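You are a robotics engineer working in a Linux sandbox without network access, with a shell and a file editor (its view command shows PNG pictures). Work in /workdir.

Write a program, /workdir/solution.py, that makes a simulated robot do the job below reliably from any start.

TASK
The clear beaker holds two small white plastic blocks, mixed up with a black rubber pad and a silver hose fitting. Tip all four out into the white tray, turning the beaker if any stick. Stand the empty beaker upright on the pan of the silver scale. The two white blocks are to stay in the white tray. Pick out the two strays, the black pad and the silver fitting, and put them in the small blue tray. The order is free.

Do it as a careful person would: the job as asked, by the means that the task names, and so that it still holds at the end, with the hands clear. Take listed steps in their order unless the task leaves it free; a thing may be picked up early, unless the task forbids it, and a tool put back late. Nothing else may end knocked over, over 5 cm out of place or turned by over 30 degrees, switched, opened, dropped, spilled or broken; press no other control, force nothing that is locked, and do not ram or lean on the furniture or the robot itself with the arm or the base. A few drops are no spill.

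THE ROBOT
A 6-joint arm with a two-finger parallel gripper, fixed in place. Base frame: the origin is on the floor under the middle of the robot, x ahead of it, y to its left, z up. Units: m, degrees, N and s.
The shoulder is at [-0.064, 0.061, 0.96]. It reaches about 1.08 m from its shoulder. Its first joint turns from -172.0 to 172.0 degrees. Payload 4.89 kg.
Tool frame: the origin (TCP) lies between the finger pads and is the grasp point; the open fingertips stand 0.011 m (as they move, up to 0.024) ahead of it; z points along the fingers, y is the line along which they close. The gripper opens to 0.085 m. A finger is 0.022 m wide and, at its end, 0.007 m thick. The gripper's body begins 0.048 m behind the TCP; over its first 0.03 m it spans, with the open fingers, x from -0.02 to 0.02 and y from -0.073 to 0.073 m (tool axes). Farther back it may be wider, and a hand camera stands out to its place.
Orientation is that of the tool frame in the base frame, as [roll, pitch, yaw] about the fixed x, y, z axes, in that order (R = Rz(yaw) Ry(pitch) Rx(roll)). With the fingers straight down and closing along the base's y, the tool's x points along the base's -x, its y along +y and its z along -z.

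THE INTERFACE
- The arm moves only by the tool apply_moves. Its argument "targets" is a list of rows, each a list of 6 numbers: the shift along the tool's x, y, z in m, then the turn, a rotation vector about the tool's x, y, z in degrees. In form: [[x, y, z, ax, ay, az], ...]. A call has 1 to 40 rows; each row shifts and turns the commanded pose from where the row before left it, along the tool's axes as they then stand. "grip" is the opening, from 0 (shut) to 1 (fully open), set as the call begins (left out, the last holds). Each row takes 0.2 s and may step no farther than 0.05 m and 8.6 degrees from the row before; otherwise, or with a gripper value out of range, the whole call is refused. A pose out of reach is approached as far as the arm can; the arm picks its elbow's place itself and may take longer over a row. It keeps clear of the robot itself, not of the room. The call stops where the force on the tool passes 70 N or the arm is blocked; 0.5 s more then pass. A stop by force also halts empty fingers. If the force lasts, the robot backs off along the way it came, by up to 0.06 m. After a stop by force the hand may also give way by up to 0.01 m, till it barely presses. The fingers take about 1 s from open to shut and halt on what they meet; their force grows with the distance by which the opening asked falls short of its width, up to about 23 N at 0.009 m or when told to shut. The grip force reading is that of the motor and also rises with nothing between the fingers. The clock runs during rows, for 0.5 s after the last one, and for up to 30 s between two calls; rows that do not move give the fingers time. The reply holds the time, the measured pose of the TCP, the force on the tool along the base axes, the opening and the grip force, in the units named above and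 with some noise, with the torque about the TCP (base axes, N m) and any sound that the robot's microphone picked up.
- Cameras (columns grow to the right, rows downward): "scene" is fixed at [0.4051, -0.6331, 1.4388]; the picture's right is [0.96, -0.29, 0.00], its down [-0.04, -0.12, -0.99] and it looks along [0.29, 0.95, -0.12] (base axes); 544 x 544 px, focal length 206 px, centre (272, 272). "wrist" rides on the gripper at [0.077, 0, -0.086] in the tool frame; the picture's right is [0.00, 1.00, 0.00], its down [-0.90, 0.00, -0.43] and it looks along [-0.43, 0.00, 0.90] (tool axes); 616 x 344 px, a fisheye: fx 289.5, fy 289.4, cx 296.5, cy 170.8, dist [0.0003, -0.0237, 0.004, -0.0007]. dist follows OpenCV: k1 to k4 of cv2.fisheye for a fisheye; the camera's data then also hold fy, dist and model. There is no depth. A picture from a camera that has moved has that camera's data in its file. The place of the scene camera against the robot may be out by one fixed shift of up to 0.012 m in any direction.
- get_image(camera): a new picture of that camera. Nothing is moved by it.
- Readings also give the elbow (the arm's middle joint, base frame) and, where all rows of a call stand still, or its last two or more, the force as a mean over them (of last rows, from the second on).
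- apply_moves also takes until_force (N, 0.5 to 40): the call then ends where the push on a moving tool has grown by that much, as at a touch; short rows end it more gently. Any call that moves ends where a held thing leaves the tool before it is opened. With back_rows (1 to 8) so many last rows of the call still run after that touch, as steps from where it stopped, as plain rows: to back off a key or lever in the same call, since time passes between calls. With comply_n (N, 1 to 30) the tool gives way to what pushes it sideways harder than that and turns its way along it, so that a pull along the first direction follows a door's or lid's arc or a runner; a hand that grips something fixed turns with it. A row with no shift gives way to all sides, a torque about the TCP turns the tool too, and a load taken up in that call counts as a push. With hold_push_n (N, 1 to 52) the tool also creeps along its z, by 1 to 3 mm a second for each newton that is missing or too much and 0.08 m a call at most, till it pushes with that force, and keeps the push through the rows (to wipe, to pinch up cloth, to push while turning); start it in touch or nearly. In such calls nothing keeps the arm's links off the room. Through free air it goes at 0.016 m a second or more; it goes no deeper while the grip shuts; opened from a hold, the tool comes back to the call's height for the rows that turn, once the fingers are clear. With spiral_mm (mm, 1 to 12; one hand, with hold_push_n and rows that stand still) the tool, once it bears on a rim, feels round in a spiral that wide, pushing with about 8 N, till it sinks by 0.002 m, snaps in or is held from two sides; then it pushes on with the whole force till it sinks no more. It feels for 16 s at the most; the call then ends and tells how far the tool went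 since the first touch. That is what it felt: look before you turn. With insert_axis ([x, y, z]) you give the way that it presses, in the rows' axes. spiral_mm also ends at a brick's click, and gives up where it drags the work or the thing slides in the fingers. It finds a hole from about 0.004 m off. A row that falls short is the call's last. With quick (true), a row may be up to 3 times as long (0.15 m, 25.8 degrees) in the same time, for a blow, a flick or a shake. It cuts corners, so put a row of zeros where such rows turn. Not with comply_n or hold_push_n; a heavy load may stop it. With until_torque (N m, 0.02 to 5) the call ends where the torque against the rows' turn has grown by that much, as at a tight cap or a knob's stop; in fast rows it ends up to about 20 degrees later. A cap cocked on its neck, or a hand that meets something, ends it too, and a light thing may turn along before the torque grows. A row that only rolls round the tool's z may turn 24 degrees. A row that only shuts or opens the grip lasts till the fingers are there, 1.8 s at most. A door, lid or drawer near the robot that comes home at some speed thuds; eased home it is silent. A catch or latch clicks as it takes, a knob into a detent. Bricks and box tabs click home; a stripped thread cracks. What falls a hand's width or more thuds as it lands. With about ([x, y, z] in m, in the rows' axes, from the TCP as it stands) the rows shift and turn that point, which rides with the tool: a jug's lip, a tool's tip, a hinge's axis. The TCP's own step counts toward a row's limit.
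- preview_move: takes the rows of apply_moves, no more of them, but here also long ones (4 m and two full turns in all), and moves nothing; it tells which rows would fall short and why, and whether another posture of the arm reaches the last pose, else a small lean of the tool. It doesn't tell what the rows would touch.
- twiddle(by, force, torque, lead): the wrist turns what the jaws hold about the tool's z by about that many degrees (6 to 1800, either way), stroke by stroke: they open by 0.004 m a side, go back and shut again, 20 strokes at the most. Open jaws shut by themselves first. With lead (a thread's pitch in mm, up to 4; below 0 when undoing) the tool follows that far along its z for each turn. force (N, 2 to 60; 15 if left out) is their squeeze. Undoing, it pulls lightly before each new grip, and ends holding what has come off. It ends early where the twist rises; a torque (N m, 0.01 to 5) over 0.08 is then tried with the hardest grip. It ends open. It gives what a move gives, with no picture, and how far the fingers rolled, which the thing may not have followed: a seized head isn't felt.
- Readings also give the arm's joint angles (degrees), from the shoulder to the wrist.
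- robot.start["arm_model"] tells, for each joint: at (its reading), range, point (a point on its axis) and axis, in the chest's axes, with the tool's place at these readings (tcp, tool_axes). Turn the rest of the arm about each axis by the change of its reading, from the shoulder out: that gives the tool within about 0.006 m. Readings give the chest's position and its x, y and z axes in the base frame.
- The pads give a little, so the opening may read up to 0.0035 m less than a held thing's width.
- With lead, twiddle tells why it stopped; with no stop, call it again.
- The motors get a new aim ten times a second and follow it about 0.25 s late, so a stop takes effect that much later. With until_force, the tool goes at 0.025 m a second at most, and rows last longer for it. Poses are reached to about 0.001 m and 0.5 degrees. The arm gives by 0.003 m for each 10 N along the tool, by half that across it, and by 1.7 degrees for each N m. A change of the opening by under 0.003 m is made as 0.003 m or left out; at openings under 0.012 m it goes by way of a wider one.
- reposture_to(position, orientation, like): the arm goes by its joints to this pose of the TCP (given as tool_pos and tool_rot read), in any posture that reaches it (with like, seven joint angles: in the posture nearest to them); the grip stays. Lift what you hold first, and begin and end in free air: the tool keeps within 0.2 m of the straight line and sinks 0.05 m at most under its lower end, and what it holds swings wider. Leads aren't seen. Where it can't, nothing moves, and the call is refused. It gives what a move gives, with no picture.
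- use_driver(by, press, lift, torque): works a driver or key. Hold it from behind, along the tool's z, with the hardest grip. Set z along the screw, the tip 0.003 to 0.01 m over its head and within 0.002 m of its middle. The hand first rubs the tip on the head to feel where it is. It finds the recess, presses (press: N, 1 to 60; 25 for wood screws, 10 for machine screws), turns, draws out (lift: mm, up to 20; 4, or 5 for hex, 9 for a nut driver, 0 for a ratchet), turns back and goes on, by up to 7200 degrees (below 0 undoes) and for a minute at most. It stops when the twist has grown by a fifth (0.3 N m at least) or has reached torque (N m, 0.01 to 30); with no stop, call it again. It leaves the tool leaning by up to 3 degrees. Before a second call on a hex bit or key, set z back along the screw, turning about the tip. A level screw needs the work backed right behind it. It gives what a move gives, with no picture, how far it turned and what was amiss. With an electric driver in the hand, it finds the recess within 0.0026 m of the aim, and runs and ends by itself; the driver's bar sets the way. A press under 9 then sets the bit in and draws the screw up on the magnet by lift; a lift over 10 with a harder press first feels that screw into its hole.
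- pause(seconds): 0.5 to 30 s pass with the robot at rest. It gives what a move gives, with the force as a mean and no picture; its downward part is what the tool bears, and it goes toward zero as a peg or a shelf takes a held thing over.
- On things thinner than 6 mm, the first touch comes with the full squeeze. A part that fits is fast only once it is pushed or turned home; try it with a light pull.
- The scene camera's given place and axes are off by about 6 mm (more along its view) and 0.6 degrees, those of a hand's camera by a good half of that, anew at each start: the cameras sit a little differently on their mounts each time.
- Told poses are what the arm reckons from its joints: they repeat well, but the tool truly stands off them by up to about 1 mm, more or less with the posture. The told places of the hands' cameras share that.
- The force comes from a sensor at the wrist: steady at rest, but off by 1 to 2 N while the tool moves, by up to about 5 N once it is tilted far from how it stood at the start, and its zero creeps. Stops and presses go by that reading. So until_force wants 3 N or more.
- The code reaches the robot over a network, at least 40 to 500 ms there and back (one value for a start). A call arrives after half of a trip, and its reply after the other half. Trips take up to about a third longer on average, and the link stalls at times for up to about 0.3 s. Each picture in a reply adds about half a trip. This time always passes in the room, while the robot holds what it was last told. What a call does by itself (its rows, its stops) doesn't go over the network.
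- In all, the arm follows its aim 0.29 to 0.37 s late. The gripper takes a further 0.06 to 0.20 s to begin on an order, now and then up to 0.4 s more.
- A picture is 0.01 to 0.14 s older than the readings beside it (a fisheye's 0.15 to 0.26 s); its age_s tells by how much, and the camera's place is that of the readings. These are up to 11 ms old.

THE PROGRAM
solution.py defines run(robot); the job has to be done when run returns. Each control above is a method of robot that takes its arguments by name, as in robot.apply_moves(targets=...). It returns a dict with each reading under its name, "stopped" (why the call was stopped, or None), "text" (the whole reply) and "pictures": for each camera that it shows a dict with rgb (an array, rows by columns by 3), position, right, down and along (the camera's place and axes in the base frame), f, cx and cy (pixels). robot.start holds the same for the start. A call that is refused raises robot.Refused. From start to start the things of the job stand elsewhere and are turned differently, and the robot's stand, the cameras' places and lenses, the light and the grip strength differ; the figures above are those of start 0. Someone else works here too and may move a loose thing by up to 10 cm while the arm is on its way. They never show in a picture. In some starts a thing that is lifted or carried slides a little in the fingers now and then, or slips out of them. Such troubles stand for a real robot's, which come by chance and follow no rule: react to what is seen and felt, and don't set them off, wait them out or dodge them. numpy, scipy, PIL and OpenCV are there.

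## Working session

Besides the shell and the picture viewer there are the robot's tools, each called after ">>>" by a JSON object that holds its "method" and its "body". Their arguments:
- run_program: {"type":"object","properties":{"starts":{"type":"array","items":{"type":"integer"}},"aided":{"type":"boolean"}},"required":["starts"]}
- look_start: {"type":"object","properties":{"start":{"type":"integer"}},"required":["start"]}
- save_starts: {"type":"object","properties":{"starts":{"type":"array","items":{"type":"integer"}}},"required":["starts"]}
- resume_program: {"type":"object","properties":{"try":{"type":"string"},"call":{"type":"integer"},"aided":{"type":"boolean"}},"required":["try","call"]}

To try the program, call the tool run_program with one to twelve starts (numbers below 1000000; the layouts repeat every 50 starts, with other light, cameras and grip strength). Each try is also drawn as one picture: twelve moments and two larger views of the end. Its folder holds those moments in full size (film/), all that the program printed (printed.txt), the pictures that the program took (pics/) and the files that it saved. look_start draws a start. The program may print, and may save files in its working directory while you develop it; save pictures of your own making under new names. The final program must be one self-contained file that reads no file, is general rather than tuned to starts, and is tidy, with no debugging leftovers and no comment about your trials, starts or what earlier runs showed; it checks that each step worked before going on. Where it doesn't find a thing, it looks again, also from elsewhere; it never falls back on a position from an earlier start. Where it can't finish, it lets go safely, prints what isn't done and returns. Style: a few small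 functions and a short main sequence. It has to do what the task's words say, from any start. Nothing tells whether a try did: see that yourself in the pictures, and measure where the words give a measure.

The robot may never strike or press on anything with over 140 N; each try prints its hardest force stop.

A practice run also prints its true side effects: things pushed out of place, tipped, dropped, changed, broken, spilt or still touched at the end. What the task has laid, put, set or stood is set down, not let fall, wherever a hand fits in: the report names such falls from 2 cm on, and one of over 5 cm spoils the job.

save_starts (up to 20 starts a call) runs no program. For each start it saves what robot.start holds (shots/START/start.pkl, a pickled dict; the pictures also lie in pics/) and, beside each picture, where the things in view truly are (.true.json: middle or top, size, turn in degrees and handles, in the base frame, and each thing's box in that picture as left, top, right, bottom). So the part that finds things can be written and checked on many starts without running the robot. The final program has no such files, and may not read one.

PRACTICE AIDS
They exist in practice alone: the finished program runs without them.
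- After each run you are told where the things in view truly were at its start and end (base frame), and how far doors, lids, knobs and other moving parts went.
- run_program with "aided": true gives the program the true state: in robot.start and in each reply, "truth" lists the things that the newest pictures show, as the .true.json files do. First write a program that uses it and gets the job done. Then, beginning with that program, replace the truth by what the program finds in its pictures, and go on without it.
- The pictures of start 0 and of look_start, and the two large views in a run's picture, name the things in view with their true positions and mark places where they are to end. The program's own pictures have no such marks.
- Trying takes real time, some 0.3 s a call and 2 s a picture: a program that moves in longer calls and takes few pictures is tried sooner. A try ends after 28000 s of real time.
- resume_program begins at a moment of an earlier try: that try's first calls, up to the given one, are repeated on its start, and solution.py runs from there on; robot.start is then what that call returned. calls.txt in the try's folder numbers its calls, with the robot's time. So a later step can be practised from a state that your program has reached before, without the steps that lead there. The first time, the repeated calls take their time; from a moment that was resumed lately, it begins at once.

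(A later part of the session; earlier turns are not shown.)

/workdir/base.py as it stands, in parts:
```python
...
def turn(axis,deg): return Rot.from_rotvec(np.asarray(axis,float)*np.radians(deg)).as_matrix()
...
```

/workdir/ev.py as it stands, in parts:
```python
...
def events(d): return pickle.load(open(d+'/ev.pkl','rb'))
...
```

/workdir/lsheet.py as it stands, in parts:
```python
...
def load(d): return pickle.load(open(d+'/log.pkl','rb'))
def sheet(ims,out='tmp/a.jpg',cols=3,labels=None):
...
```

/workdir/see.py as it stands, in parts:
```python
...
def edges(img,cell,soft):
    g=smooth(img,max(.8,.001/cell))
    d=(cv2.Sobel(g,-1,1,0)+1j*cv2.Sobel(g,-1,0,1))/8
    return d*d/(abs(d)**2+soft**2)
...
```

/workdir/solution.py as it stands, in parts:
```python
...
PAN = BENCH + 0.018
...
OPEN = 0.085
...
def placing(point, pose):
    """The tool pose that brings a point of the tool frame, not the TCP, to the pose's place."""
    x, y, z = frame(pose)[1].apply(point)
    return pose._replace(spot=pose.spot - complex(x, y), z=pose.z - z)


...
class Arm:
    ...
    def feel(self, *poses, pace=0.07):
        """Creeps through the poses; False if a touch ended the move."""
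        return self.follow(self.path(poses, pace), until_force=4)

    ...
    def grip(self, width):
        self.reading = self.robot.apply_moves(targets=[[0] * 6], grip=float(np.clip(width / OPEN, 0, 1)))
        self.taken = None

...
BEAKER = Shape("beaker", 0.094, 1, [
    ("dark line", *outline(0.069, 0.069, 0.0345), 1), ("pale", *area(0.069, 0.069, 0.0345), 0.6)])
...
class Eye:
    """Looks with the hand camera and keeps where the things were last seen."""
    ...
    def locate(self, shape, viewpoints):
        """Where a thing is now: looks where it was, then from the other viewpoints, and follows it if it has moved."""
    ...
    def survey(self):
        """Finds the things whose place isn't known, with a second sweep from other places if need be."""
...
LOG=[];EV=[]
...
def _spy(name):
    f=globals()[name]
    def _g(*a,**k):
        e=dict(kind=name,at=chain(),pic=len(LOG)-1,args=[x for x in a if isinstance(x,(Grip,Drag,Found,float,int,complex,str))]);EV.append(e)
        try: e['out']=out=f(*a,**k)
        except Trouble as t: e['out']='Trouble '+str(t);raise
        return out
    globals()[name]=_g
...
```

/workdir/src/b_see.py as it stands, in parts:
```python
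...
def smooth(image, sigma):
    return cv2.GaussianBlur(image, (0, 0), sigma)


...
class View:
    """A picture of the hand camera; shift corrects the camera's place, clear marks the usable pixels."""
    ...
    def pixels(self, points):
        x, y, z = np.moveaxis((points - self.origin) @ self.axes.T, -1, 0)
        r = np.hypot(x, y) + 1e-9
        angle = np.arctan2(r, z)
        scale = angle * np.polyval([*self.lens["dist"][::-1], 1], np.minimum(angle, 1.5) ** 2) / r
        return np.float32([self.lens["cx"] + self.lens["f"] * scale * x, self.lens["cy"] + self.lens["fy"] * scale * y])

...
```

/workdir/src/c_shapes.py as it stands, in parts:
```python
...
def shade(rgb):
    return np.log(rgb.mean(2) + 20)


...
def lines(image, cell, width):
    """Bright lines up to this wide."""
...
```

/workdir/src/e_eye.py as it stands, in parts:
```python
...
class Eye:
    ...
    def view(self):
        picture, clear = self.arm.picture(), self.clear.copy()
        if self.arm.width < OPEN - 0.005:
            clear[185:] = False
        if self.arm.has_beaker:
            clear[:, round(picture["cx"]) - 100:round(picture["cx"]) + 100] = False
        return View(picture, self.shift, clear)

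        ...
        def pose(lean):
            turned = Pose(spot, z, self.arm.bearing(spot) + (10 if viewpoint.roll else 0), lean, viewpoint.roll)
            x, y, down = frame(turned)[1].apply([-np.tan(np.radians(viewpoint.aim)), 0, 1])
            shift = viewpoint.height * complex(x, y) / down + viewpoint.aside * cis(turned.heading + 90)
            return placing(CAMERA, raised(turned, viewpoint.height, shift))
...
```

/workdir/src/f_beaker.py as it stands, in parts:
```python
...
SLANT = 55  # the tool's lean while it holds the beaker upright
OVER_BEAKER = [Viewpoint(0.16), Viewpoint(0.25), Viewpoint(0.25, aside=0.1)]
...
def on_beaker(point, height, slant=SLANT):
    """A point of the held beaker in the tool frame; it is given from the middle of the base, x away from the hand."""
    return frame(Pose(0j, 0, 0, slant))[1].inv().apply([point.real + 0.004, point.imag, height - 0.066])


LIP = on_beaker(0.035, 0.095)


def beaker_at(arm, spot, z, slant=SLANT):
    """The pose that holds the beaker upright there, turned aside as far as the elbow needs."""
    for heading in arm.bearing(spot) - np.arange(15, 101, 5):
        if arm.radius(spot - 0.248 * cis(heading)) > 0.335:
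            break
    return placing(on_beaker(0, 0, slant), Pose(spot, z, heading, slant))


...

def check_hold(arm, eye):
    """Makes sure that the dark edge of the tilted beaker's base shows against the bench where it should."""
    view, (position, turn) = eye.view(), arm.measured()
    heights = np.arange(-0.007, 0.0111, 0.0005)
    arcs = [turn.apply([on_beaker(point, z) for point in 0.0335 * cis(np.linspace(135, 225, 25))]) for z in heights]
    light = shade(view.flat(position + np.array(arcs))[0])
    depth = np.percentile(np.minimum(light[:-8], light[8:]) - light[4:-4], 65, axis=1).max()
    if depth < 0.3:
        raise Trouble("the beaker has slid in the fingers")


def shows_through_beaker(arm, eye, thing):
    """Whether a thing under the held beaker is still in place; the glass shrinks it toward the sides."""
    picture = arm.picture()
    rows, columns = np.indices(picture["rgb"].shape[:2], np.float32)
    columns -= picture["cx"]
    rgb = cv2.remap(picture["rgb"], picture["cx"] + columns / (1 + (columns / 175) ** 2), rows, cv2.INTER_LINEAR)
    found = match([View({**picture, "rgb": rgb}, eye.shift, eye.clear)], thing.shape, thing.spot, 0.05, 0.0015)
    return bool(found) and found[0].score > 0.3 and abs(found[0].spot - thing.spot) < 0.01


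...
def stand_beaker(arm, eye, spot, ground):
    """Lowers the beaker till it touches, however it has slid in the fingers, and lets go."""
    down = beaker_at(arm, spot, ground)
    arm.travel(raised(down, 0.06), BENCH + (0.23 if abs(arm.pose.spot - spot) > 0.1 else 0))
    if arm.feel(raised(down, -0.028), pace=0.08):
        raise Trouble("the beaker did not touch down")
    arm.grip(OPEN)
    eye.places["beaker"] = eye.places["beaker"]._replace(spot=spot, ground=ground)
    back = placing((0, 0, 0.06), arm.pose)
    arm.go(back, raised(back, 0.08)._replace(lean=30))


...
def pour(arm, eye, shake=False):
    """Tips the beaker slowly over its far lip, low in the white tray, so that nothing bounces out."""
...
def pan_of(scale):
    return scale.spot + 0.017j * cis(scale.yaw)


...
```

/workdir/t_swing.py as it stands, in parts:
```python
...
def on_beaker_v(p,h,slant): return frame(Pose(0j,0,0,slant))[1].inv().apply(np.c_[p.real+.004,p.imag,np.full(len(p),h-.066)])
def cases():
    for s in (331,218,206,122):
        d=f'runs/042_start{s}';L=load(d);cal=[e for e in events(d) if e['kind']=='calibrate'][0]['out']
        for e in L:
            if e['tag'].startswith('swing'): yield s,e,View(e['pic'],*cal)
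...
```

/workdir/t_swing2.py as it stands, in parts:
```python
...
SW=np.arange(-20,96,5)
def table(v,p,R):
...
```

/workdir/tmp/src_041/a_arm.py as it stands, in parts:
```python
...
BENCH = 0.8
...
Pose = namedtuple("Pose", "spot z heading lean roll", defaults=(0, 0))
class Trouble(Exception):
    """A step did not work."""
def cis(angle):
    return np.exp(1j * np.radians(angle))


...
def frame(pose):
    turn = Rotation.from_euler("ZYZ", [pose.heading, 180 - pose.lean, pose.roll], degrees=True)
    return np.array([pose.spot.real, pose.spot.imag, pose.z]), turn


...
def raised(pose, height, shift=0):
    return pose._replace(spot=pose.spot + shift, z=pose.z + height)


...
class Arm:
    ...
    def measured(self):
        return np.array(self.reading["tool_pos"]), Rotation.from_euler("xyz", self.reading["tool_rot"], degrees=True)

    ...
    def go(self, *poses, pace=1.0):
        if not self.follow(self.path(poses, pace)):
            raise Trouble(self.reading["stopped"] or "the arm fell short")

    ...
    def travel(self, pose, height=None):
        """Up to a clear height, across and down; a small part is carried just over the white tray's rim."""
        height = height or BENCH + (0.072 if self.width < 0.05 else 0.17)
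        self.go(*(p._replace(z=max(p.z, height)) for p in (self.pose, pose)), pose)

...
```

```bash
cd /workdir; python - <<'E'
from t_swing2 import *
d='runs/041_start206';L=load(d);cal=[e for e in events(d) if e['kind']=='calibrate'][0]['out']
ims=[L[i]['pic']['rgb'] for i in (15,16,17)]
e=L[16];v=View(e['pic'],*cal);R=Rotation.from_matrix(e['R'])
rows,D=table(v,e['p'],R)
for sw,dd in zip(SW,D):
    k=np.argsort(-dd)[:1];print(sw,[(round(rows[j]*1000),round(float(dd[j]),2)) for j in k])
im=np.ascontiguousarray(e['pic']['rgb']).copy()
for sw,sl,col in((50,.0,(255,0,0)),(50,.02,(0,255,0)),(70,.01,(0,128,255))):
    for h in(0,.095):
        P=e['p']+R.apply(on_beaker_v(.0335*cis(np.linspace(0,360,80)),h-sl,SLANT-sw))
        for u,w in v.pixels(P).T: cv2.circle(im,(int(u),int(w)),1,col,-1)
ims.append(im)
sheet(ims,'tmp/a.jpg',2)
for m in events(d):
    if m['kind']=='move' and L[15]['n']<=m['n']<=L[17]['n']: print(m['n'],m['at'][-40:],m['t'],m['tool_pos'],m['width'],m['ft_force'],m['text'][-200:] if m['text'] else '')
E
```

```text
-20 [(24, 0.02)]
-15 [(63, 0.02)]
-10 [(66, 0.03)]
-5 [(68, 0.04)]
0 [(70, 0.2)]
5 [(72, 0.29)]
10 [(91, 0.33)]
15 [(93, 0.4)]
20 [(95, 0.24)]
25 [(52, 0.22)]
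30 [(53, 0.38)]
35 [(54, 0.41)]
40 [(56, 0.46)]
45 [(57, 0.49)]
50 [(59, 0.36)]
55 [(60, 0.35)]
60 [(62, 0.31)]
65 [(63, 0.17)]
70 [(74, -0.0)]
75 [(-13, -0.0)]
80 [(-27, -0.0)]
85 [(-34, -0.0)]
90 [(81, -0.0)]
95 [(70, 0.08)]
53 attempts/pour/go/follow 121.8 [0.514, 0.1987, 0.8807] 0.0676 [-1.4, 0.7, 2.4] 
54 attempts/pour/go/follow 130.5 [0.5283, 0.1832, 0.8747] 0.0676 [-1.7, 2.0, 3.5] 
55 attempts/pour/go/follow 139.3 [0.541, 0.1705, 0.8782] 0.0676 [-1.8, 2.2, 4.4] 
56 attempts/pour/go/follow 140.6 [0.5414, 0.1695, 0.8792] 0.0676 [-1.4, 2.5, 4.4] 
57 attempts/pour/go/follow 144.3 [0.5111, 0.2012, 0.9762] 0.0676 [0.2, 0.1, -0.3] 
58 past_beaker/locate/look/travel/go/follow 148.3 [0.6703, 0.3973, 1.031] 0.0685 [-0.1, -0.8, -0.4] 
59 igh/past_beaker/locate/look/view/picture 149.2 [0.6703, 0.3971, 1.0311] 0.0685 [0.3, -0.7, -0.5] 
61 mpts/weigh/stand_beaker/travel/go/follow 158.5 [0.5243, 0.5629, 0.9439] 0.0685 [0.4, 1.8, -1.0] 
62 attempts/weigh/stand_beaker/feel/follow 163.5 [0.524, 0.5627, 0.886] 0.0685 [0.7, 2.0, 0.2] [1.0, 0.0, 0.0], [0.0, 1.0, 0.0], [0.0, 0.0, 1.0]]
stopped in row 22: the force on the tool changed by as much as was asked; the commanded pose now lies on the row's line, as far along as the tool got
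63 attempts/weigh/stand_beaker/grip 164.8 [0.5241, 0.5627, 0.8862] 0.0853 [0.5, 2.0, -0.3] 
64 attempts/weigh/stand_beaker/go/follow 167.0 [0.4834, 0.5341, 1.0] 0.0853 [0.4, 0.9, -0.2] 
65 h/is_on_pan/locate/look/travel/go/follow 169.7 [0.5012, 0.5364, 1.032] 0.0853 [0.3, -0.6, 0.8] 
66 weigh/is_on_pan/locate/look/view/picture 170.7 [0.5013, 0.5364, 1.032] 0.0853 [0.3, -0.6, 0.7] 
```

View /workdir/tmp/a.jpg

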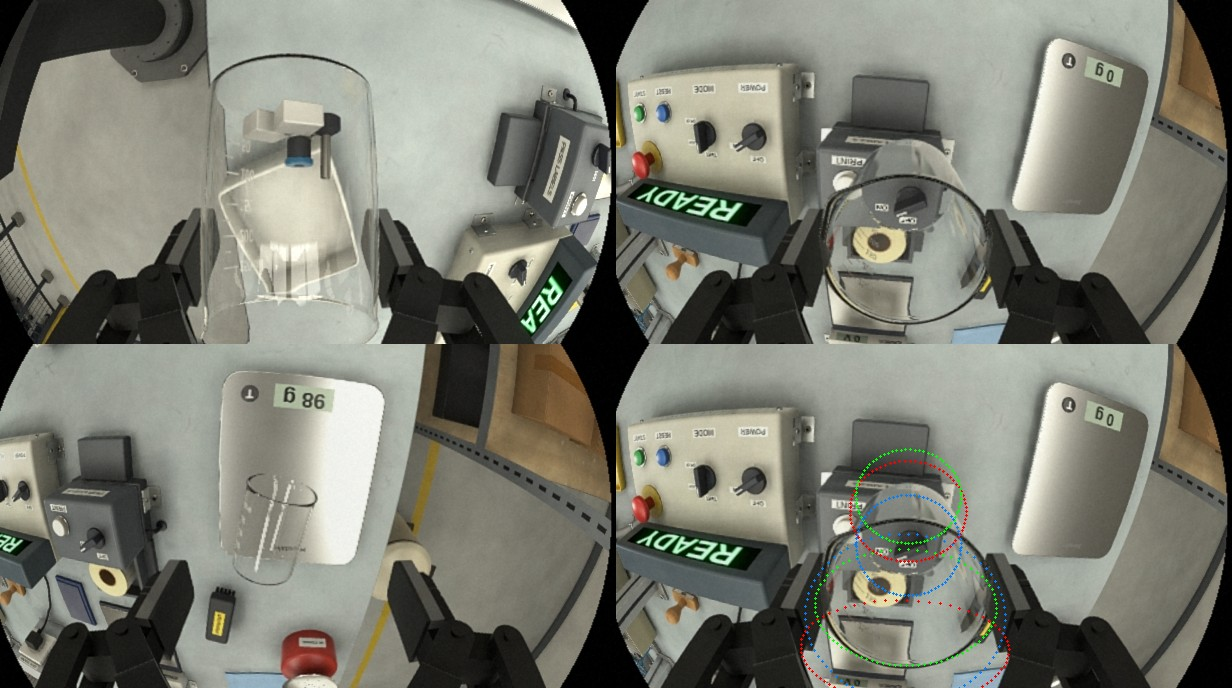

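```bash
cd /workdir; cat > t_swing3.py <<'E'
from t_swing import *
import itertools
SW=np.arange(0,91,5);SL=np.arange(-.004,.0401,.002);DX=(-.003,0,.003)
RIM=cis(np.linspace(60,300,61));BASE=cis(np.linspace(130,230,21))
def support(v,feat,pts):
    u,w=v.pixels(pts);t=np.gradient(u+1j*w,axis=-1);n=-(t/abs(t))**2
    val=ndimage.map_coordinates(feat,[w,u],order=1)
    return (val*n.conj()).real.mean(-1)
def estimate(v,p,R,width=7):
    feat=lines(-shade(v.rgb),1,width);feat=smooth(feat.real.copy(),1)+1j*smooth(feat.imag.copy(),1)
    S=np.zeros((2,len(SW),len(SL)))
    for i,sw in enumerate(SW):
        for k,(arc,r,h) in enumerate(((BASE,.0335,0),(RIM,.0345,.095))):
            pts=np.array([[R.apply(on_beaker_v(r*arc+dx,h-s,SLANT-sw)) for dx in DX] for s in SL])+p
            S[k,i]=support(v,feat,pts).max(1)
    S=ndimage.maximum_filter1d(S,3,axis=2)
    T=S.sum(0);i,j=np.unravel_index(T.argmax(),T.shape)
    return SW[i],round(SL[j]*1000),*(round(x,2) for x in(T[i,j],S[0,i,j],S[1,i,j])),'| near',round(T[SW<=15].max(),2),'far',round(T[SW>=30].max(),2)
if __name__=='__main__':
    for s,e,v in cases():
        if e['width']<.05 or not e['tag'].endswith('55'): continue
        print(s,e['tag'],*estimate(v,e['p'],Rotation.from_matrix(e['R'])))
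    d='runs/041_start206';L=load(d);cal=[e for e in events(d) if e['kind']=='calibrate'][0]['out']
    for i,e in enumerate(L[:19]):
        if .05<e['width']<.08: print(i,e['tag'],*estimate(View(e['pic'],*cal),e['p'],Rotation.from_matrix(e['R'])))
E
time python t_swing3.py
```

```text
331 swing 0 home 55 0 0 0.78 0.69 0.09 | near 0.78 far 0.65
331 swing 0 pan 55 0 0 0.9 0.75 0.15 | near 0.9 far 0.64
331 swing 15 home 55 15 -2 0.94 0.74 0.2 | near 0.94 far 0.71
331 swing 15 pan 55 20 -2 1.03 0.68 0.34 | near 1.01 far 0.68
331 swing 40 home 55 40 0 1.12 0.65 0.47 | near 0.35 far 1.12
331 swing 40 pan 55 40 -2 0.82 0.3 0.53 | near 0.36 far 0.82
331 swing 55 home 55 45 12 0.74 0.39 0.34 | near 0.18 far 0.74
331 swing 55 pan 55 60 4 0.78 0.25 0.52 | near 0.24 far 0.78
218 swing 0 home 55 0 -2 1.06 0.94 0.12 | near 1.06 far 0.55
218 swing 0 pan 55 0 6 1.1 0.94 0.17 | near 1.1 far 0.39
218 swing 15 home 55 15 -2 1.17 0.91 0.26 | near 1.17 far 0.64
218 swing 15 pan 55 20 4 1.28 0.85 0.42 | near 1.15 far 0.64
218 swing 28 home 55 30 0 1.06 0.88 0.18 | near 0.37 far 1.06
218 swing 28 pan 55 25 0 1.12 0.74 0.38 | near 0.47 far 1.0
218 swing 40 home 55 40 4 1.29 0.79 0.5 | near 0.4 far 1.29
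218 swing 40 pan 55 40 2 1.12 0.54 0.58 | near 0.45 far 1.12
218 swing 55 home 55 55 2 1.19 0.61 0.58 | near 0.18 far 1.19
218 swing 55 pan 55 55 0 0.93 0.4 0.53 | near 0.26 far 0.93
206 swing 0 home 55 5 -4 0.92 0.86 0.07 | near 0.92 far 0.64
206 swing 0 pan 55 0 -2 1.1 0.92 0.18 | near 1.1 far 0.59
206 swing 15 home 55 15 0 1.12 0.93 0.19 | near 1.12 far 0.71
206 swing 15 pan 55 20 -2 1.27 0.89 0.38 | near 1.24 far 0.63
206 swing 28 home 55 25 0 1.15 0.87 0.28 | near 0.32 far 1.07
206 swing 28 pan 55 25 2 1.1 0.74 0.36 | near 0.43 far 1.07
206 swing 40 home 55 40 4 1.21 0.77 0.44 | near 0.54 far 1.21
206 swing 40 pan 55 40 4 0.98 0.49 0.49 | near 0.47 far 0.98
206 swing 55 home 55 55 2 0.97 0.47 0.5 | near 0.19 far 0.97
206 swing 55 pan 55 55 2 0.76 0.27 0.49 | near 0.27 far 0.76
122 swing 0 home 55 0 -2 0.95 0.89 0.05 | near 0.95 far 0.6
122 swing 0 pan 55 5 -4 0.91 0.86 0.05 | near 0.91 far 0.47
122 swing 15 home 55 15 -2 1.08 0.91 0.17 | near 1.08 far 0.72
122 swing 15 pan 55 10 0 1.17 0.87 0.3 | near 1.17 far 0.57
122 swing 28 home 55 30 -2 1.07 0.86 0.21 | near 0.31 far 1.07
122 swing 28 pan 55 30 -2 1.16 0.79 0.38 | near 0.5 far 1.16
122 swing 55 home 55 55 2 1.33 0.59 0.74 | near 0.17 far 1.33
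122 swing 55 pan 55 55 2 0.94 0.27 0.66 | near 0.28 far 0.94
12 attempts/pour/take_beaker/check_hold/view/picture 5 -2 0.98 0.89 0.09 | near 0.98 far 0.56
13 attempts/pour/past_beaker/locate/look/view/picture 0 -2 1.13 0.95 0.18 | near 1.13 far 0.6
14 attempts/pour/shows_through_beaker/picture 5 -2 1.05 0.89 0.16 | near 1.05 far 0.51
15 attempts/pour/check_hold/view/picture 5 -2 1.04 0.88 0.16 | near 1.04 far 0.52
16 attempts/weigh/past_beaker/locate/look/view/picture 65 30 0.79 0.31 0.48 | near 0.35 far 0.79
real	0m10.954s
user	0m10.704s
sys	0m0.160s
```

```bash
cd /workdir; cat > t_swing4.py <<'E'
from t_swing import *
import itertools
def on_beaker(point, height, slant=SLANT):
    offsets = np.broadcast_arrays(point.real + 0.004, point.imag, height - 0.066)
    return frame(Pose(0j, 0, 0, slant))[1].inv().apply(np.transpose(offsets))
EDGES=[(0.0335 * cis(np.linspace(130, 230, 21)), 0), (0.0345 * cis(np.linspace(60, 300, 61)), 0.095)]
def hold_of(view,position,turn,sig=1.5):
    dark = ndimage.gaussian_filter(lines(-shade(view.rgb), 1, 7), sig)
    def support(slant, slide):
        total = 0
        for arc, height in EDGES:
            u, v = view.pixels(position + turn.apply(on_beaker(arc, height - slide, slant)))
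            along = np.gradient(u + 1j * v)
            total -= np.mean(ndimage.map_coordinates(dark, [v, u], order=1) * (abs(along) / along) ** 2).real
        return total
    T={h:support(*h) for h in itertools.product(range(-35, 61, 5), np.arange(-0.004, 0.0401, 0.001))}
    b=max(T,key=T.get)
    return SLANT-b[0],round(b[1]*1000),round(T[b],2),'| near',round(max(t for h,t in T.items() if h[0]>=40),2),'far',round(max(t for h,t in T.items() if h[0]<=25),2)
if __name__=='__main__':
  if len(sys.argv)==1:
    for s,e,v in cases():
        if e['width']<.05 or not e['tag'].endswith('55'): continue
        print(s,e['tag'],*hold_of(v,e['p'],Rotation.from_matrix(e['R'])))
  for d in sys.argv[1:]:
    L=load(d);cal=[e for e in events(d) if e['kind']=='calibrate'][0]['out']
    print(d[5:],end=': ')
    for i,e in enumerate(L):
        if .05<e['width']<.08 and 'through' not in e['tag']:
            o=hold_of(View(e['pic'],*cal),e['p'],Rotation.from_matrix(e['R']));print(f"[{i}{'c' if 'check' in e['tag'] else ''} {o[0]},{o[1]} {o[4]:.2f}/{o[6]:.2f}]",end=' ')
    print()
E
(time python t_swing4.py) > tmp/o1.txt 2>&1 & python t_swing4.py runs/041_start*; wait; cat tmp/o1.txt
```

```text
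041_start206: [12c 0,-1 0.80/0.40] [13 0,-2 0.94/0.43] [15c 0,-1 0.92/0.36] [16 65,30 0.21/0.71] 
041_start218: 
041_start229: [13c 0,-1 0.88/0.48] [14 0,-1 0.95/0.49] [16c 0,-1 0.81/0.45] [17 5,1 0.87/0.43] [18 0,-1 0.92/0.44] 
041_start239: [12c 0,-3 0.89/0.49] [13 0,-3 0.83/0.45] [15c 0,-3 0.70/0.47] [16 5,-2 0.74/0.52] 
041_start250: [12c 0,-1 0.90/0.42] [13 0,0 0.88/0.36] [15c 5,0 0.91/0.47] [16 5,1 0.90/0.43] 
041_start263: [12c 0,-1 0.85/0.46] [13 0,-2 0.90/0.35] [15c 0,-1 0.82/0.34] [16 5,1 0.73/0.46] 
041_start273: [13c 5,0 0.85/0.45] [14 5,-1 0.87/0.39] [16 5,-1 0.92/0.40] [18c 5,-1 0.90/0.44] [19 -5,-3 0.93/0.39] 
041_start313: [12c 5,0 0.88/0.56] [13 0,-2 0.85/0.52] [15 0,-2 0.78/0.52] [17c 0,-2 0.95/0.49] [18 5,0 0.86/0.47] 
041_start314: [12c 5,-1 0.97/0.48] [13 5,-1 0.91/0.48] [15 5,-1 0.94/0.48] [17c 5,-1 0.95/0.51] [18 5,-1 1.02/0.55] 
041_start326: [12c 0,-1 0.86/0.52] [13 0,-2 0.86/0.51] [15c 0,-2 0.83/0.42] [16 5,0 0.74/0.43] 
041_start331: [22c 5,-1 0.81/0.59] [23 5,-1 0.71/0.56] [25c 5,-1 0.78/0.53] [26 5,-1 0.73/0.59] [27 10,1 0.73/0.55] 
041_start332: [12c 0,-1 0.79/0.44] [13 0,-1 0.90/0.46] [15c 0,0 0.91/0.36] [16 -5,-2 0.80/0.40] 
331 swing 0 home 55 5 0 0.63 | near 0.63 far 0.5
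331 swing 0 pan 55 5 0 0.8 | near 0.8 far 0.57
331 swing 15 home 55 15 -2 0.72 | near 0.72 far 0.53
331 swing 15 pan 55 15 -2 0.76 | near 0.76 far 0.53
331 swing 40 home 55 40 3 0.9 | near 0.3 far 0.9
331 swing 40 pan 55 40 2 0.72 | near 0.26 far 0.72
331 swing 55 home 55 35 -1 0.49 | near 0.13 far 0.49
331 swing 55 pan 55 60 -4 0.54 | near 0.2 far 0.54
218 swing 0 home 55 0 -2 0.83 | near 0.83 far 0.49
218 swing 0 pan 55 0 10 0.78 | near 0.78 far 0.25
218 swing 15 home 55 20 1 0.99 | near 0.77 far 0.58
218 swing 15 pan 55 15 2 0.86 | near 0.86 far 0.54
218 swing 28 home 55 25 -4 0.87 | near 0.34 far 0.84
218 swing 28 pan 55 30 1 0.87 | near 0.39 far 0.87
218 swing 40 home 55 40 1 0.91 | near 0.34 far 0.91
218 swing 40 pan 55 40 1 0.79 | near 0.35 far 0.79
218 swing 55 home 55 55 3 1.15 | near 0.17 far 1.15
218 swing 55 pan 55 55 3 0.94 | near 0.24 far 0.94
206 swing 0 home 55 0 -1 0.85 | near 0.85 far 0.42
206 swing 0 pan 55 0 -2 0.89 | near 0.89 far 0.37
206 swing 15 home 55 15 -1 0.81 | near 0.81 far 0.52
206 swing 15 pan 55 20 1 0.99 | near 0.86 far 0.52
206 swing 28 home 55 30 2 0.89 | near 0.29 far 0.89
206 swing 28 pan 55 30 2 0.83 | near 0.3 far 0.83
206 swing 40 home 55 40 1 0.84 | near 0.48 far 0.84
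206 swing 40 pan 55 40 1 0.75 | near 0.4 far 0.75
206 swing 55 home 55 55 3 0.97 | near 0.18 far 0.97
206 swing 55 pan 55 55 3 0.72 | near 0.2 far 0.72
122 swing 0 home 55 0 -2 0.79 | near 0.79 far 0.44
122 swing 0 pan 55 0 -1 0.75 | near 0.75 far 0.36
122 swing 15 home 55 15 -1 0.76 | near 0.76 far 0.52
122 swing 15 pan 55 15 -2 0.75 | near 0.75 far 0.47
122 swing 28 home 55 30 1 0.94 | near 0.28 far 0.94
122 swing 28 pan 55 30 0 1.03 | near 0.44 far 1.03
122 swing 55 home 55 55 4 1.18 | near 0.17 far 1.18
122 swing 55 pan 55 55 4 0.72 | near 0.22 far 0.72

real	0m12.366s
user	0m12.074s
sys	0m0.094s
```

```bash
cd /workdir; python - <<'E'
import re
p='src/f_beaker.py';s=open(p).read()
old=s[s.index('def check_hold'):s.index('def shows_through_beaker')]
new='''def hold_of(arm, eye):
    """The lean at which the held beaker is upright and how far it has slid in the fingers, told by its dark edges."""
    view, (position, turn) = eye.view(), arm.measured()
    dark = ndimage.gaussian_filter(lines(-shade(view.rgb), 1, 7), 1.5)

    def support(arc, height, slant):
        u, v = view.pixels(position + turn.apply(on_beaker(arc, height, slant)))
        along = np.gradient(u + 1j * v)
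        return -np.mean(ndimage.map_coordinates(dark, [v, u], order=1) * (abs(along) / along) ** 2).real
    return max((support(BASE, -slide, slant) + support(RIM, 0.095 - slide, slant) + 0.003 * slant, slant, slide)
               for slant in range(SLANT, -36, -5) for slide in np.arange(-0.004, 0.04, 0.001))[1:]


def check_hold(arm, eye):
    slant, slide = hold_of(arm, eye)
    if slant < SLANT - 10 or slide > 0.006:
        raise Trouble("the beaker has shifted in the fingers")


'''
s=s.replace(old,new)
s=s.replace('''    """A point of the held beaker in the tool frame; it is given from the middle of the base, x away from the hand."""
    return frame(Pose(0j, 0, 0, slant))[1].inv().apply([point.real + 0.004, point.imag, height - 0.066])


LIP = on_beaker(0.035, 0.095)
''','''    """Points of the held beaker in the tool frame; they are given from the middle of the base, x away from the hand."""
    offsets = np.broadcast_arrays(point.real + 0.004, point.imag, height - 0.066)
    return frame(Pose(0j, 0, 0, slant))[1].inv().apply(np.transpose(offsets))


LIP = on_beaker(0.035, 0.095)
BASE, RIM = 0.0335 * cis(np.linspace(130, 230, 21)), 0.0345 * cis(np.linspace(60, 300, 61))
''')
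s=s.replace('''    """Lowers the beaker till it touches, however it has slid in the fingers, and lets go."""
    down = beaker_at(arm, spot, ground)
    arm.travel(raised(down, 0.06), BENCH + (0.23 if abs(arm.pose.spot - spot) > 0.1 else 0))
''','''    """Lowers the beaker upright till it touches, however it has swung or slid in the fingers, and lets go."""
    arm.travel(beaker_at(arm, spot, ground + 0.06), BENCH + (0.23 if abs(arm.pose.spot - spot) > 0.1 else 0))
    down = beaker_at(arm, spot, ground, hold_of(arm, eye)[0])
    arm.go(raised(down, 0.06), pace=0.5)
''')
open(p,'w').write(s)
E
cat > t_hold2.py <<'E'
from ev import *
from types import SimpleNamespace as NS
def hold(e,cal):
    v=View(e['pic'],*cal);return hold_of(NS(measured=lambda:(e['p'],Rotation.from_matrix(e['R']))),NS(view=lambda:v))
if __name__=='__main__':
  C=Counter()
  for d in sys.argv[1:]:
    try: L=load(d);E=events(d);cal=[e for e in E if e['kind']=='calibrate'][0]['out']
    except Exception: continue
    old={e['pic']+1:e.get('out') for e in E if e['kind']=='check_hold'}
    for i,e in enumerate(L):
        if .05<e['width']<.08 and 'through' not in e['tag']:
            sl,s=hold(e,cal);bad=sl<SLANT-10 or s>.006;C[(SLANT-sl,round(s*1000))]+=1
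            if bad or old.get(i) or e['tag'].startswith('swing 0'): print(d[5:],i,e['tag'][-40:],SLANT-sl,round(s*1000),'w',e['width'],'old:',old.get(i,'-'))
  print(sorted(C.items()))
E
python t_hold2.py runs/02[1-6]_start* > tmp/o1.txt 2>&1 & python t_hold2.py runs/027_start* runs/03[12]_start* runs/041_start* > tmp/o2.txt 2>&1; wait; cat tmp/o1.txt tmp/o2.txt
```

```text
021_start11 12 pour/take_beaker/check_hold/view/picture 0 -1 w 0.0699 old: 0.9650338888168335
021_start11 15 attempts/pour/check_hold/view/picture 0 0 w 0.0699 old: 1.2642017602920532
021_start12 12 pour/take_beaker/check_hold/view/picture 65 -2 w 0.0683 old: Trouble the beaker has slid in the fingers
021_start12 14 pour/take_beaker/check_hold/view/picture 0 -2 w 0.068 old: Trouble the beaker has slid in the fingers
021_start12 16 pour/take_beaker/check_hold/view/picture 0 0 w 0.068 old: Trouble the beaker has slid in the fingers
021_start12 18 pour/take_beaker/check_hold/view/picture 0 -2 w 0.0689 old: 0.35630059242248535
021_start12 21 attempts/pour/check_hold/view/picture 0 -2 w 0.068 old: 1.0161266326904297
021_start16 12 pour/take_beaker/check_hold/view/picture 0 -2 w 0.0697 old: 0.9131882190704346
021_start16 15 attempts/pour/check_hold/view/picture 0 -3 w 0.0697 old: 0.8457757830619812
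021_start22 12 pour/take_beaker/check_hold/view/picture 0 -1 w 0.068 old: 1.264178991317749
021_start22 15 attempts/pour/check_hold/view/picture 0 -2 w 0.068 old: 1.2204738855361938
021_start5 12 pour/take_beaker/check_hold/view/picture 80 9 w 0.0693 old: Trouble the beaker has slid in the fingers
021_start5 14 pour/take_beaker/check_hold/view/picture 0 -2 w 0.0689 old: 1.1207925081253052
021_start5 17 attempts/pour/check_hold/view/picture 5 -1 w 0.0689 old: 1.2731337547302246
021_start6 12 pour/take_beaker/check_hold/view/picture 5 -1 w 0.0677 old: 1.3675390481948853
021_start6 15 attempts/pour/check_hold/view/picture 5 -1 w 0.0677 old: 1.4644322395324707
024_start21 12 pour/take_beaker/check_hold/view/picture 0 -2 w 0.0719 old: 1.132359266281128
024_start21 15 attempts/pour/check_hold/view/picture 5 0 w 0.0719 old: 0.7492719888687134
024_start23 12 pour/take_beaker/check_hold/view/picture 0 -2 w 0.068 old: 1.4408107995986938
024_start23 15 attempts/pour/check_hold/view/picture 0 -3 w 0.068 old: 1.2889724969863892
024_start24 12 pour/take_beaker/check_hold/view/picture 0 -2 w 0.068 old: 1.5091118812561035
024_start24 15 attempts/pour/check_hold/view/picture 5 -1 w 0.068 old: 1.2755022048950195
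024_start25 12 pour/take_beaker/check_hold/view/picture 0 -2 w 0.0691 old: 1.070633053779602
024_start25 15 attempts/pour/check_hold/view/picture 0 -1 w 0.0691 old: 0.9874094724655151
024_start26 12 pour/take_beaker/check_hold/view/picture 0 -1 w 0.07 old: 1.38996160030365
024_start26 15 attempts/pour/check_hold/view/picture 0 -1 w 0.07 old: 1.1939315795898438
024_start26 24 pour/take_beaker/check_hold/view/picture 0 -2 w 0.07 old: 1.173440933227539
024_start26 27 st/attempts/pour/check_hold/view/picture 0 -2 w 0.07 old: 0.9733384251594543
024_start27 12 pour/take_beaker/check_hold/view/picture 0 -1 w 0.0707 old: 0.7609682083129883
024_start27 15 attempts/pour/check_hold/view/picture 0 -1 w 0.0707 old: 0.78633713722229
024_start28 12 pour/take_beaker/check_hold/view/picture 0 -1 w 0.0704 old: 0.9409607648849487
024_start28 15 attempts/pour/check_hold/view/picture 0 -1 w 0.0704 old: 0.9674276113510132
024_start29 12 pour/take_beaker/check_hold/view/picture 0 -2 w 0.0697 old: 1.0788846015930176
024_start29 15 attempts/pour/check_hold/view/picture 0 -3 w 0.0697 old: 1.09127676486969
026_start51 12 pour/take_beaker/check_hold/view/picture 0 33 w 0.0683 old: Trouble the beaker has slid in the fingers
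026_start58 16 igh/past_beaker/locate/look/view/picture 20 -4 w 0.0676 old: -
026_start60 16 igh/past_beaker/locate/look/view/picture 15 3 w 0.068 old: -
[((0, -4), 1), ((0, -3), 12), ((0, -2), 58), ((0, -1), 28), ((0, 0), 5), ((0, 33), 1), ((5, -2), 4), ((5, -1), 18), ((5, 0), 14), ((5, 1), 3), ((10, -1), 2), ((10, 0), 2), ((10, 1), 2), ((10, 2), 1), ((15, 3), 1), ((20, -4), 1), ((65, -2), 1), ((80, 9), 1)]
027_start118 16 igh/past_beaker/locate/look/view/picture 15 1 w 0.0703 old: -
032_start152 12 pour/take_beaker/check_hold/view/picture 25 31 w 0.0707 old: Trouble the beaker has slid in the fingers
041_start206 16 igh/past_beaker/locate/look/view/picture 65 30 w 0.0685 old: -
[((0, -3), 19), ((0, -2), 71), ((0, -1), 37), ((0, 0), 3), ((5, -3), 1), ((5, -2), 6), ((5, -1), 28), ((5, 0), 20), ((5, 1), 7), ((10, -1), 3), ((10, 0), 2), ((10, 3), 1), ((15, 1), 1), ((25, 31), 1), ((65, 30), 1)]
```

```bash
cd /workdir; cat > t_hold3.py <<'E'
from t_hold2 import *
def draw(d,i):
    L=load(d);cal=[e for e in events(d) if e['kind']=='calibrate'][0]['out'];e=L[i]
    v=View(e['pic'],*cal);R=Rotation.from_matrix(e['R']);sl,s=hold(e,cal)
    im=np.ascontiguousarray(e['pic']['rgb']).copy()
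    for arc,h in((BASE,0),(RIM,.095)):
        for u,w in v.pixels(e['p']+R.apply(on_beaker(arc,h-s,sl))).T: cv2.circle(im,(int(u),int(w)),1,(255,0,0),-1)
    return im[:,110:490],f'{d[5:]} {i} {SLANT-sl} {s*1000:.0f}'
if __name__=='__main__':
    o=[draw('runs/'+a.split(':')[0],int(a.split(':')[1])) for a in sys.argv[1:]]
    sheet([x[0] for x in o],'tmp/a.jpg',4,[x[1] for x in o])
E
python t_hold3.py 021_start12:12 021_start12:14 021_start5:12 026_start51:12 026_start58:16 026_start60:16 027_start118:16 032_start152:12
```

```text
(no output)
```

View /workdir/tmp/a.jpg

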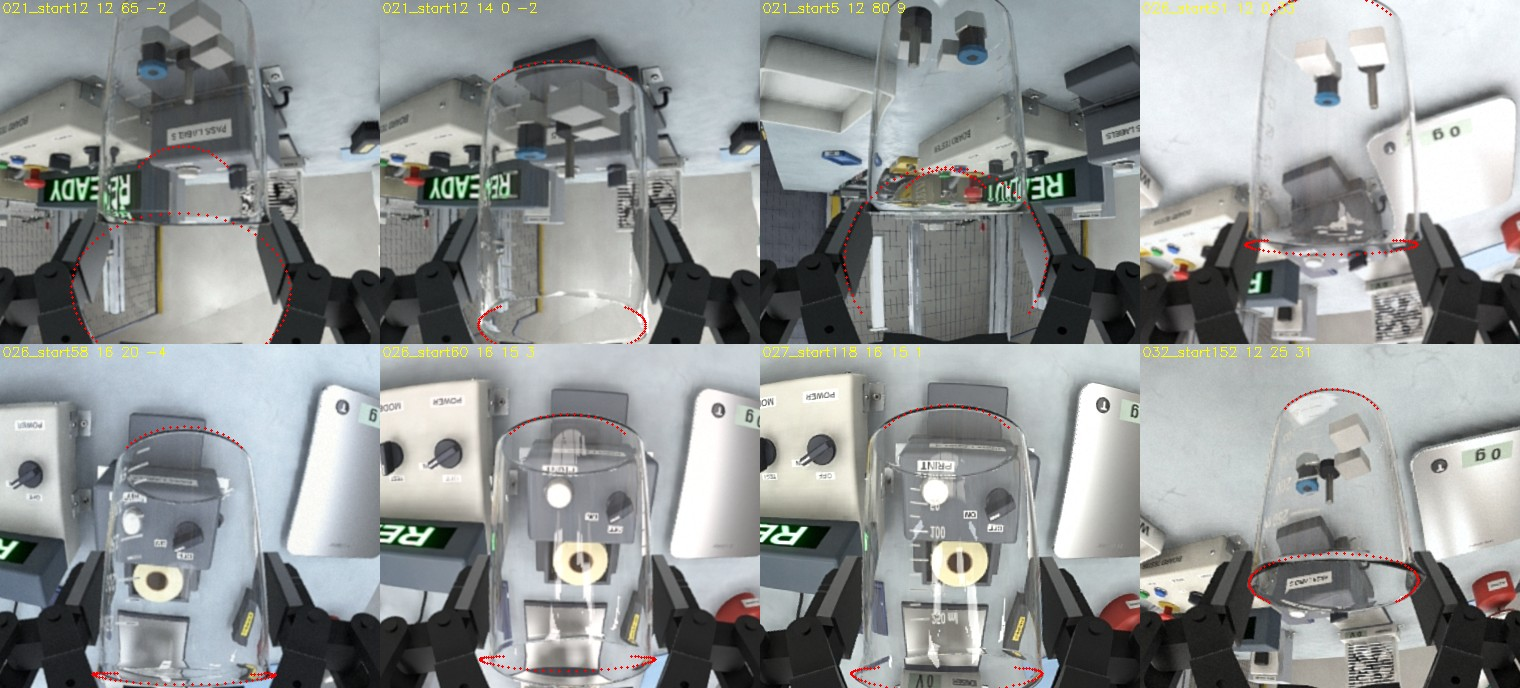

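```bash
cd /workdir; cat > t_hold4.py <<'E'
from ev import *
def tab(e,cal):
    view=View(e['pic'],*cal);position,turn=e['p'],Rotation.from_matrix(e['R'])
    dark = ndimage.gaussian_filter(lines(-shade(view.rgb), 1, 7), 1.5)
    def support(arc, height, slant):
        u, v = view.pixels(position + turn.apply(on_beaker(arc, height, slant)))
        along = np.gradient(u + 1j * v)
        return -np.mean(ndimage.map_coordinates(dark, [v, u], order=1) * (abs(along) / along) ** 2).real
    return [(round(float(support(BASE,-s,a)),2),round(float(support(RIM,.095-s,a)),2),SLANT-a,round(s*1000)) for a in range(SLANT,-36,-5) for s in np.arange(-.004,.046,.001)]
for a in sys.argv[1:]:
    d,i='runs/'+a.split(':')[0],int(a.split(':')[1]);L=load(d);cal=[e for e in events(d) if e['kind']=='calibrate'][0]['out']
    T=tab(L[i],cal);k=lambda t:t[0]+t[1]
    print(a,L[i]['tag'][:18],'near',max((t for t in T if t[2]<=15),key=k),'far',max((t for t in T if t[2]>=30),key=k))
E
python t_hold4.py 021_start12:12 021_start5:12 026_start51:12 032_start152:12 041_start206:16 042_start331:46 042_start331:48 042_start331:43 042_start206:47 042_start122:48; python - <<'E'
from ev import *
# all earlier pictures with a slid beaker
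for d in sorted(glob.glob('runs/0[0-2]*_start*')):
    try: E=events(d)
    except Exception: continue
    o=[e['pic']+1 for e in E if e['kind']=='check_hold' and isinstance(e.get('out'),str)]
    if o: print(d,o)
E
```

```text
021_start12:12 attempts/pour/take near (-0.0, 0.2, 0, 41) far (0.35, 0.09, 70, 39)
021_start5:12 attempts/pour/take near (0.07, 0.16, 10, 37) far (0.15, 0.32, 80, 8)
026_start51:12 attempts/pour/take near (0.24, 0.06, 0, 34) far (0.32, 0.17, 75, 10)
032_start152:12 attempts/pour/take near (0.53, -0.14, 15, 14) far (0.58, -0.03, 30, 45)
041_start206:16 attempts/weigh/pas near (0.01, 0.2, 15, 2) far (0.26, 0.44, 65, 30)
042_start331:46 swing 55 home 55 near (0.0, 0.12, 10, 33) far (0.42, 0.07, 35, -1)
042_start331:48 swing 55 pan 55 near (0.07, 0.13, 10, -2) far (0.19, 0.35, 60, -4)
042_start331:43 swing 40 pan 55 near (-0.04, 0.3, 15, 18) far (0.25, 0.48, 40, 2)
042_start206:47 swing 55 pan 55 near (-0.01, 0.2, 5, 32) far (0.22, 0.5, 55, 3)
042_start122:48 swing 55 pan 55 near (0.14, 0.09, 5, -1) far (0.1, 0.62, 55, 4)
runs/021_start12 [12, 14, 16]
runs/021_start5 [12]
runs/026_start51 [12]
```

```bash
cd /workdir; python - <<'E'
p='src/f_beaker.py';s=open(p).read()
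old=s[s.index('    return max((support(BASE'):s.index('def check_hold')]
new='''    score, slant, slide = max((support(BASE, -slide, slant) + support(RIM, 0.095 - slide, slant) + 0.002 * slant,
                               slant, slide) for slant in range(SLANT, -36, -5) for slide in SLIDES)
    return (slant, slide) if score > 0.6 else (SLANT, SLIDES[-1])  # its base has slid out of the picture


'''
s=s.replace(old,new)
s=s.replace('''cis(np.linspace(60, 300, 61))
''','''cis(np.linspace(60, 300, 61))
SLIDES = np.arange(-0.004, 0.04, 0.001)
''')
open(p,'w').write(s)
E
./build.sh dev; cat >> solution.py <<'E'

_spy('hold_of')
def _exp(robot):
    arm=Arm(robot);eye=Eye(arm);eye.survey()
    home=eye.places['beaker'].spot
    pour(arm,eye);stand_beaker(arm,eye,home,BENCH)
    for k,(swing,slide) in enumerate(((0,.02),(0,.031),(0,.031),(30,.027),(55,.027),(55,.027),(45,.01),(70,.02))):
        for _ in range(3):
            b=eye.locate(BEAKER,OVER_BEAKER);hold=raised(beaker_at(arm,b.spot,b.ground,SLANT-swing),slide)
            before=placing((0,0,.05),hold)
            arm.go(Pose(b.spot-.05*cis(hold.heading),b.ground+.16,hold.heading,min(30,hold.lean)),before);arm.feel(hold,pace=.12);arm.grip(0)
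            if arm.has_beaker: break
            arm.grip(OPEN)
        arm.go(raised(hold,.085),pace=.5)
        n=len(LOG)
        if k%2: stand_beaker(arm,eye,home,BENCH)
        else: stand_beaker(arm,eye,pan_of(eye.places['scale']),PAN)
        LOG[n]['tag']=f'hold {swing} {slide*1000:.0f}'
        o=[e for e in EV if e['kind']=='hold_of'][-1]['out'];print((swing,slide),'->',SLANT-o[0],round(o[1]*1000),end='; ')
_run=_exp
E
```

```text
1070 solution.py
```

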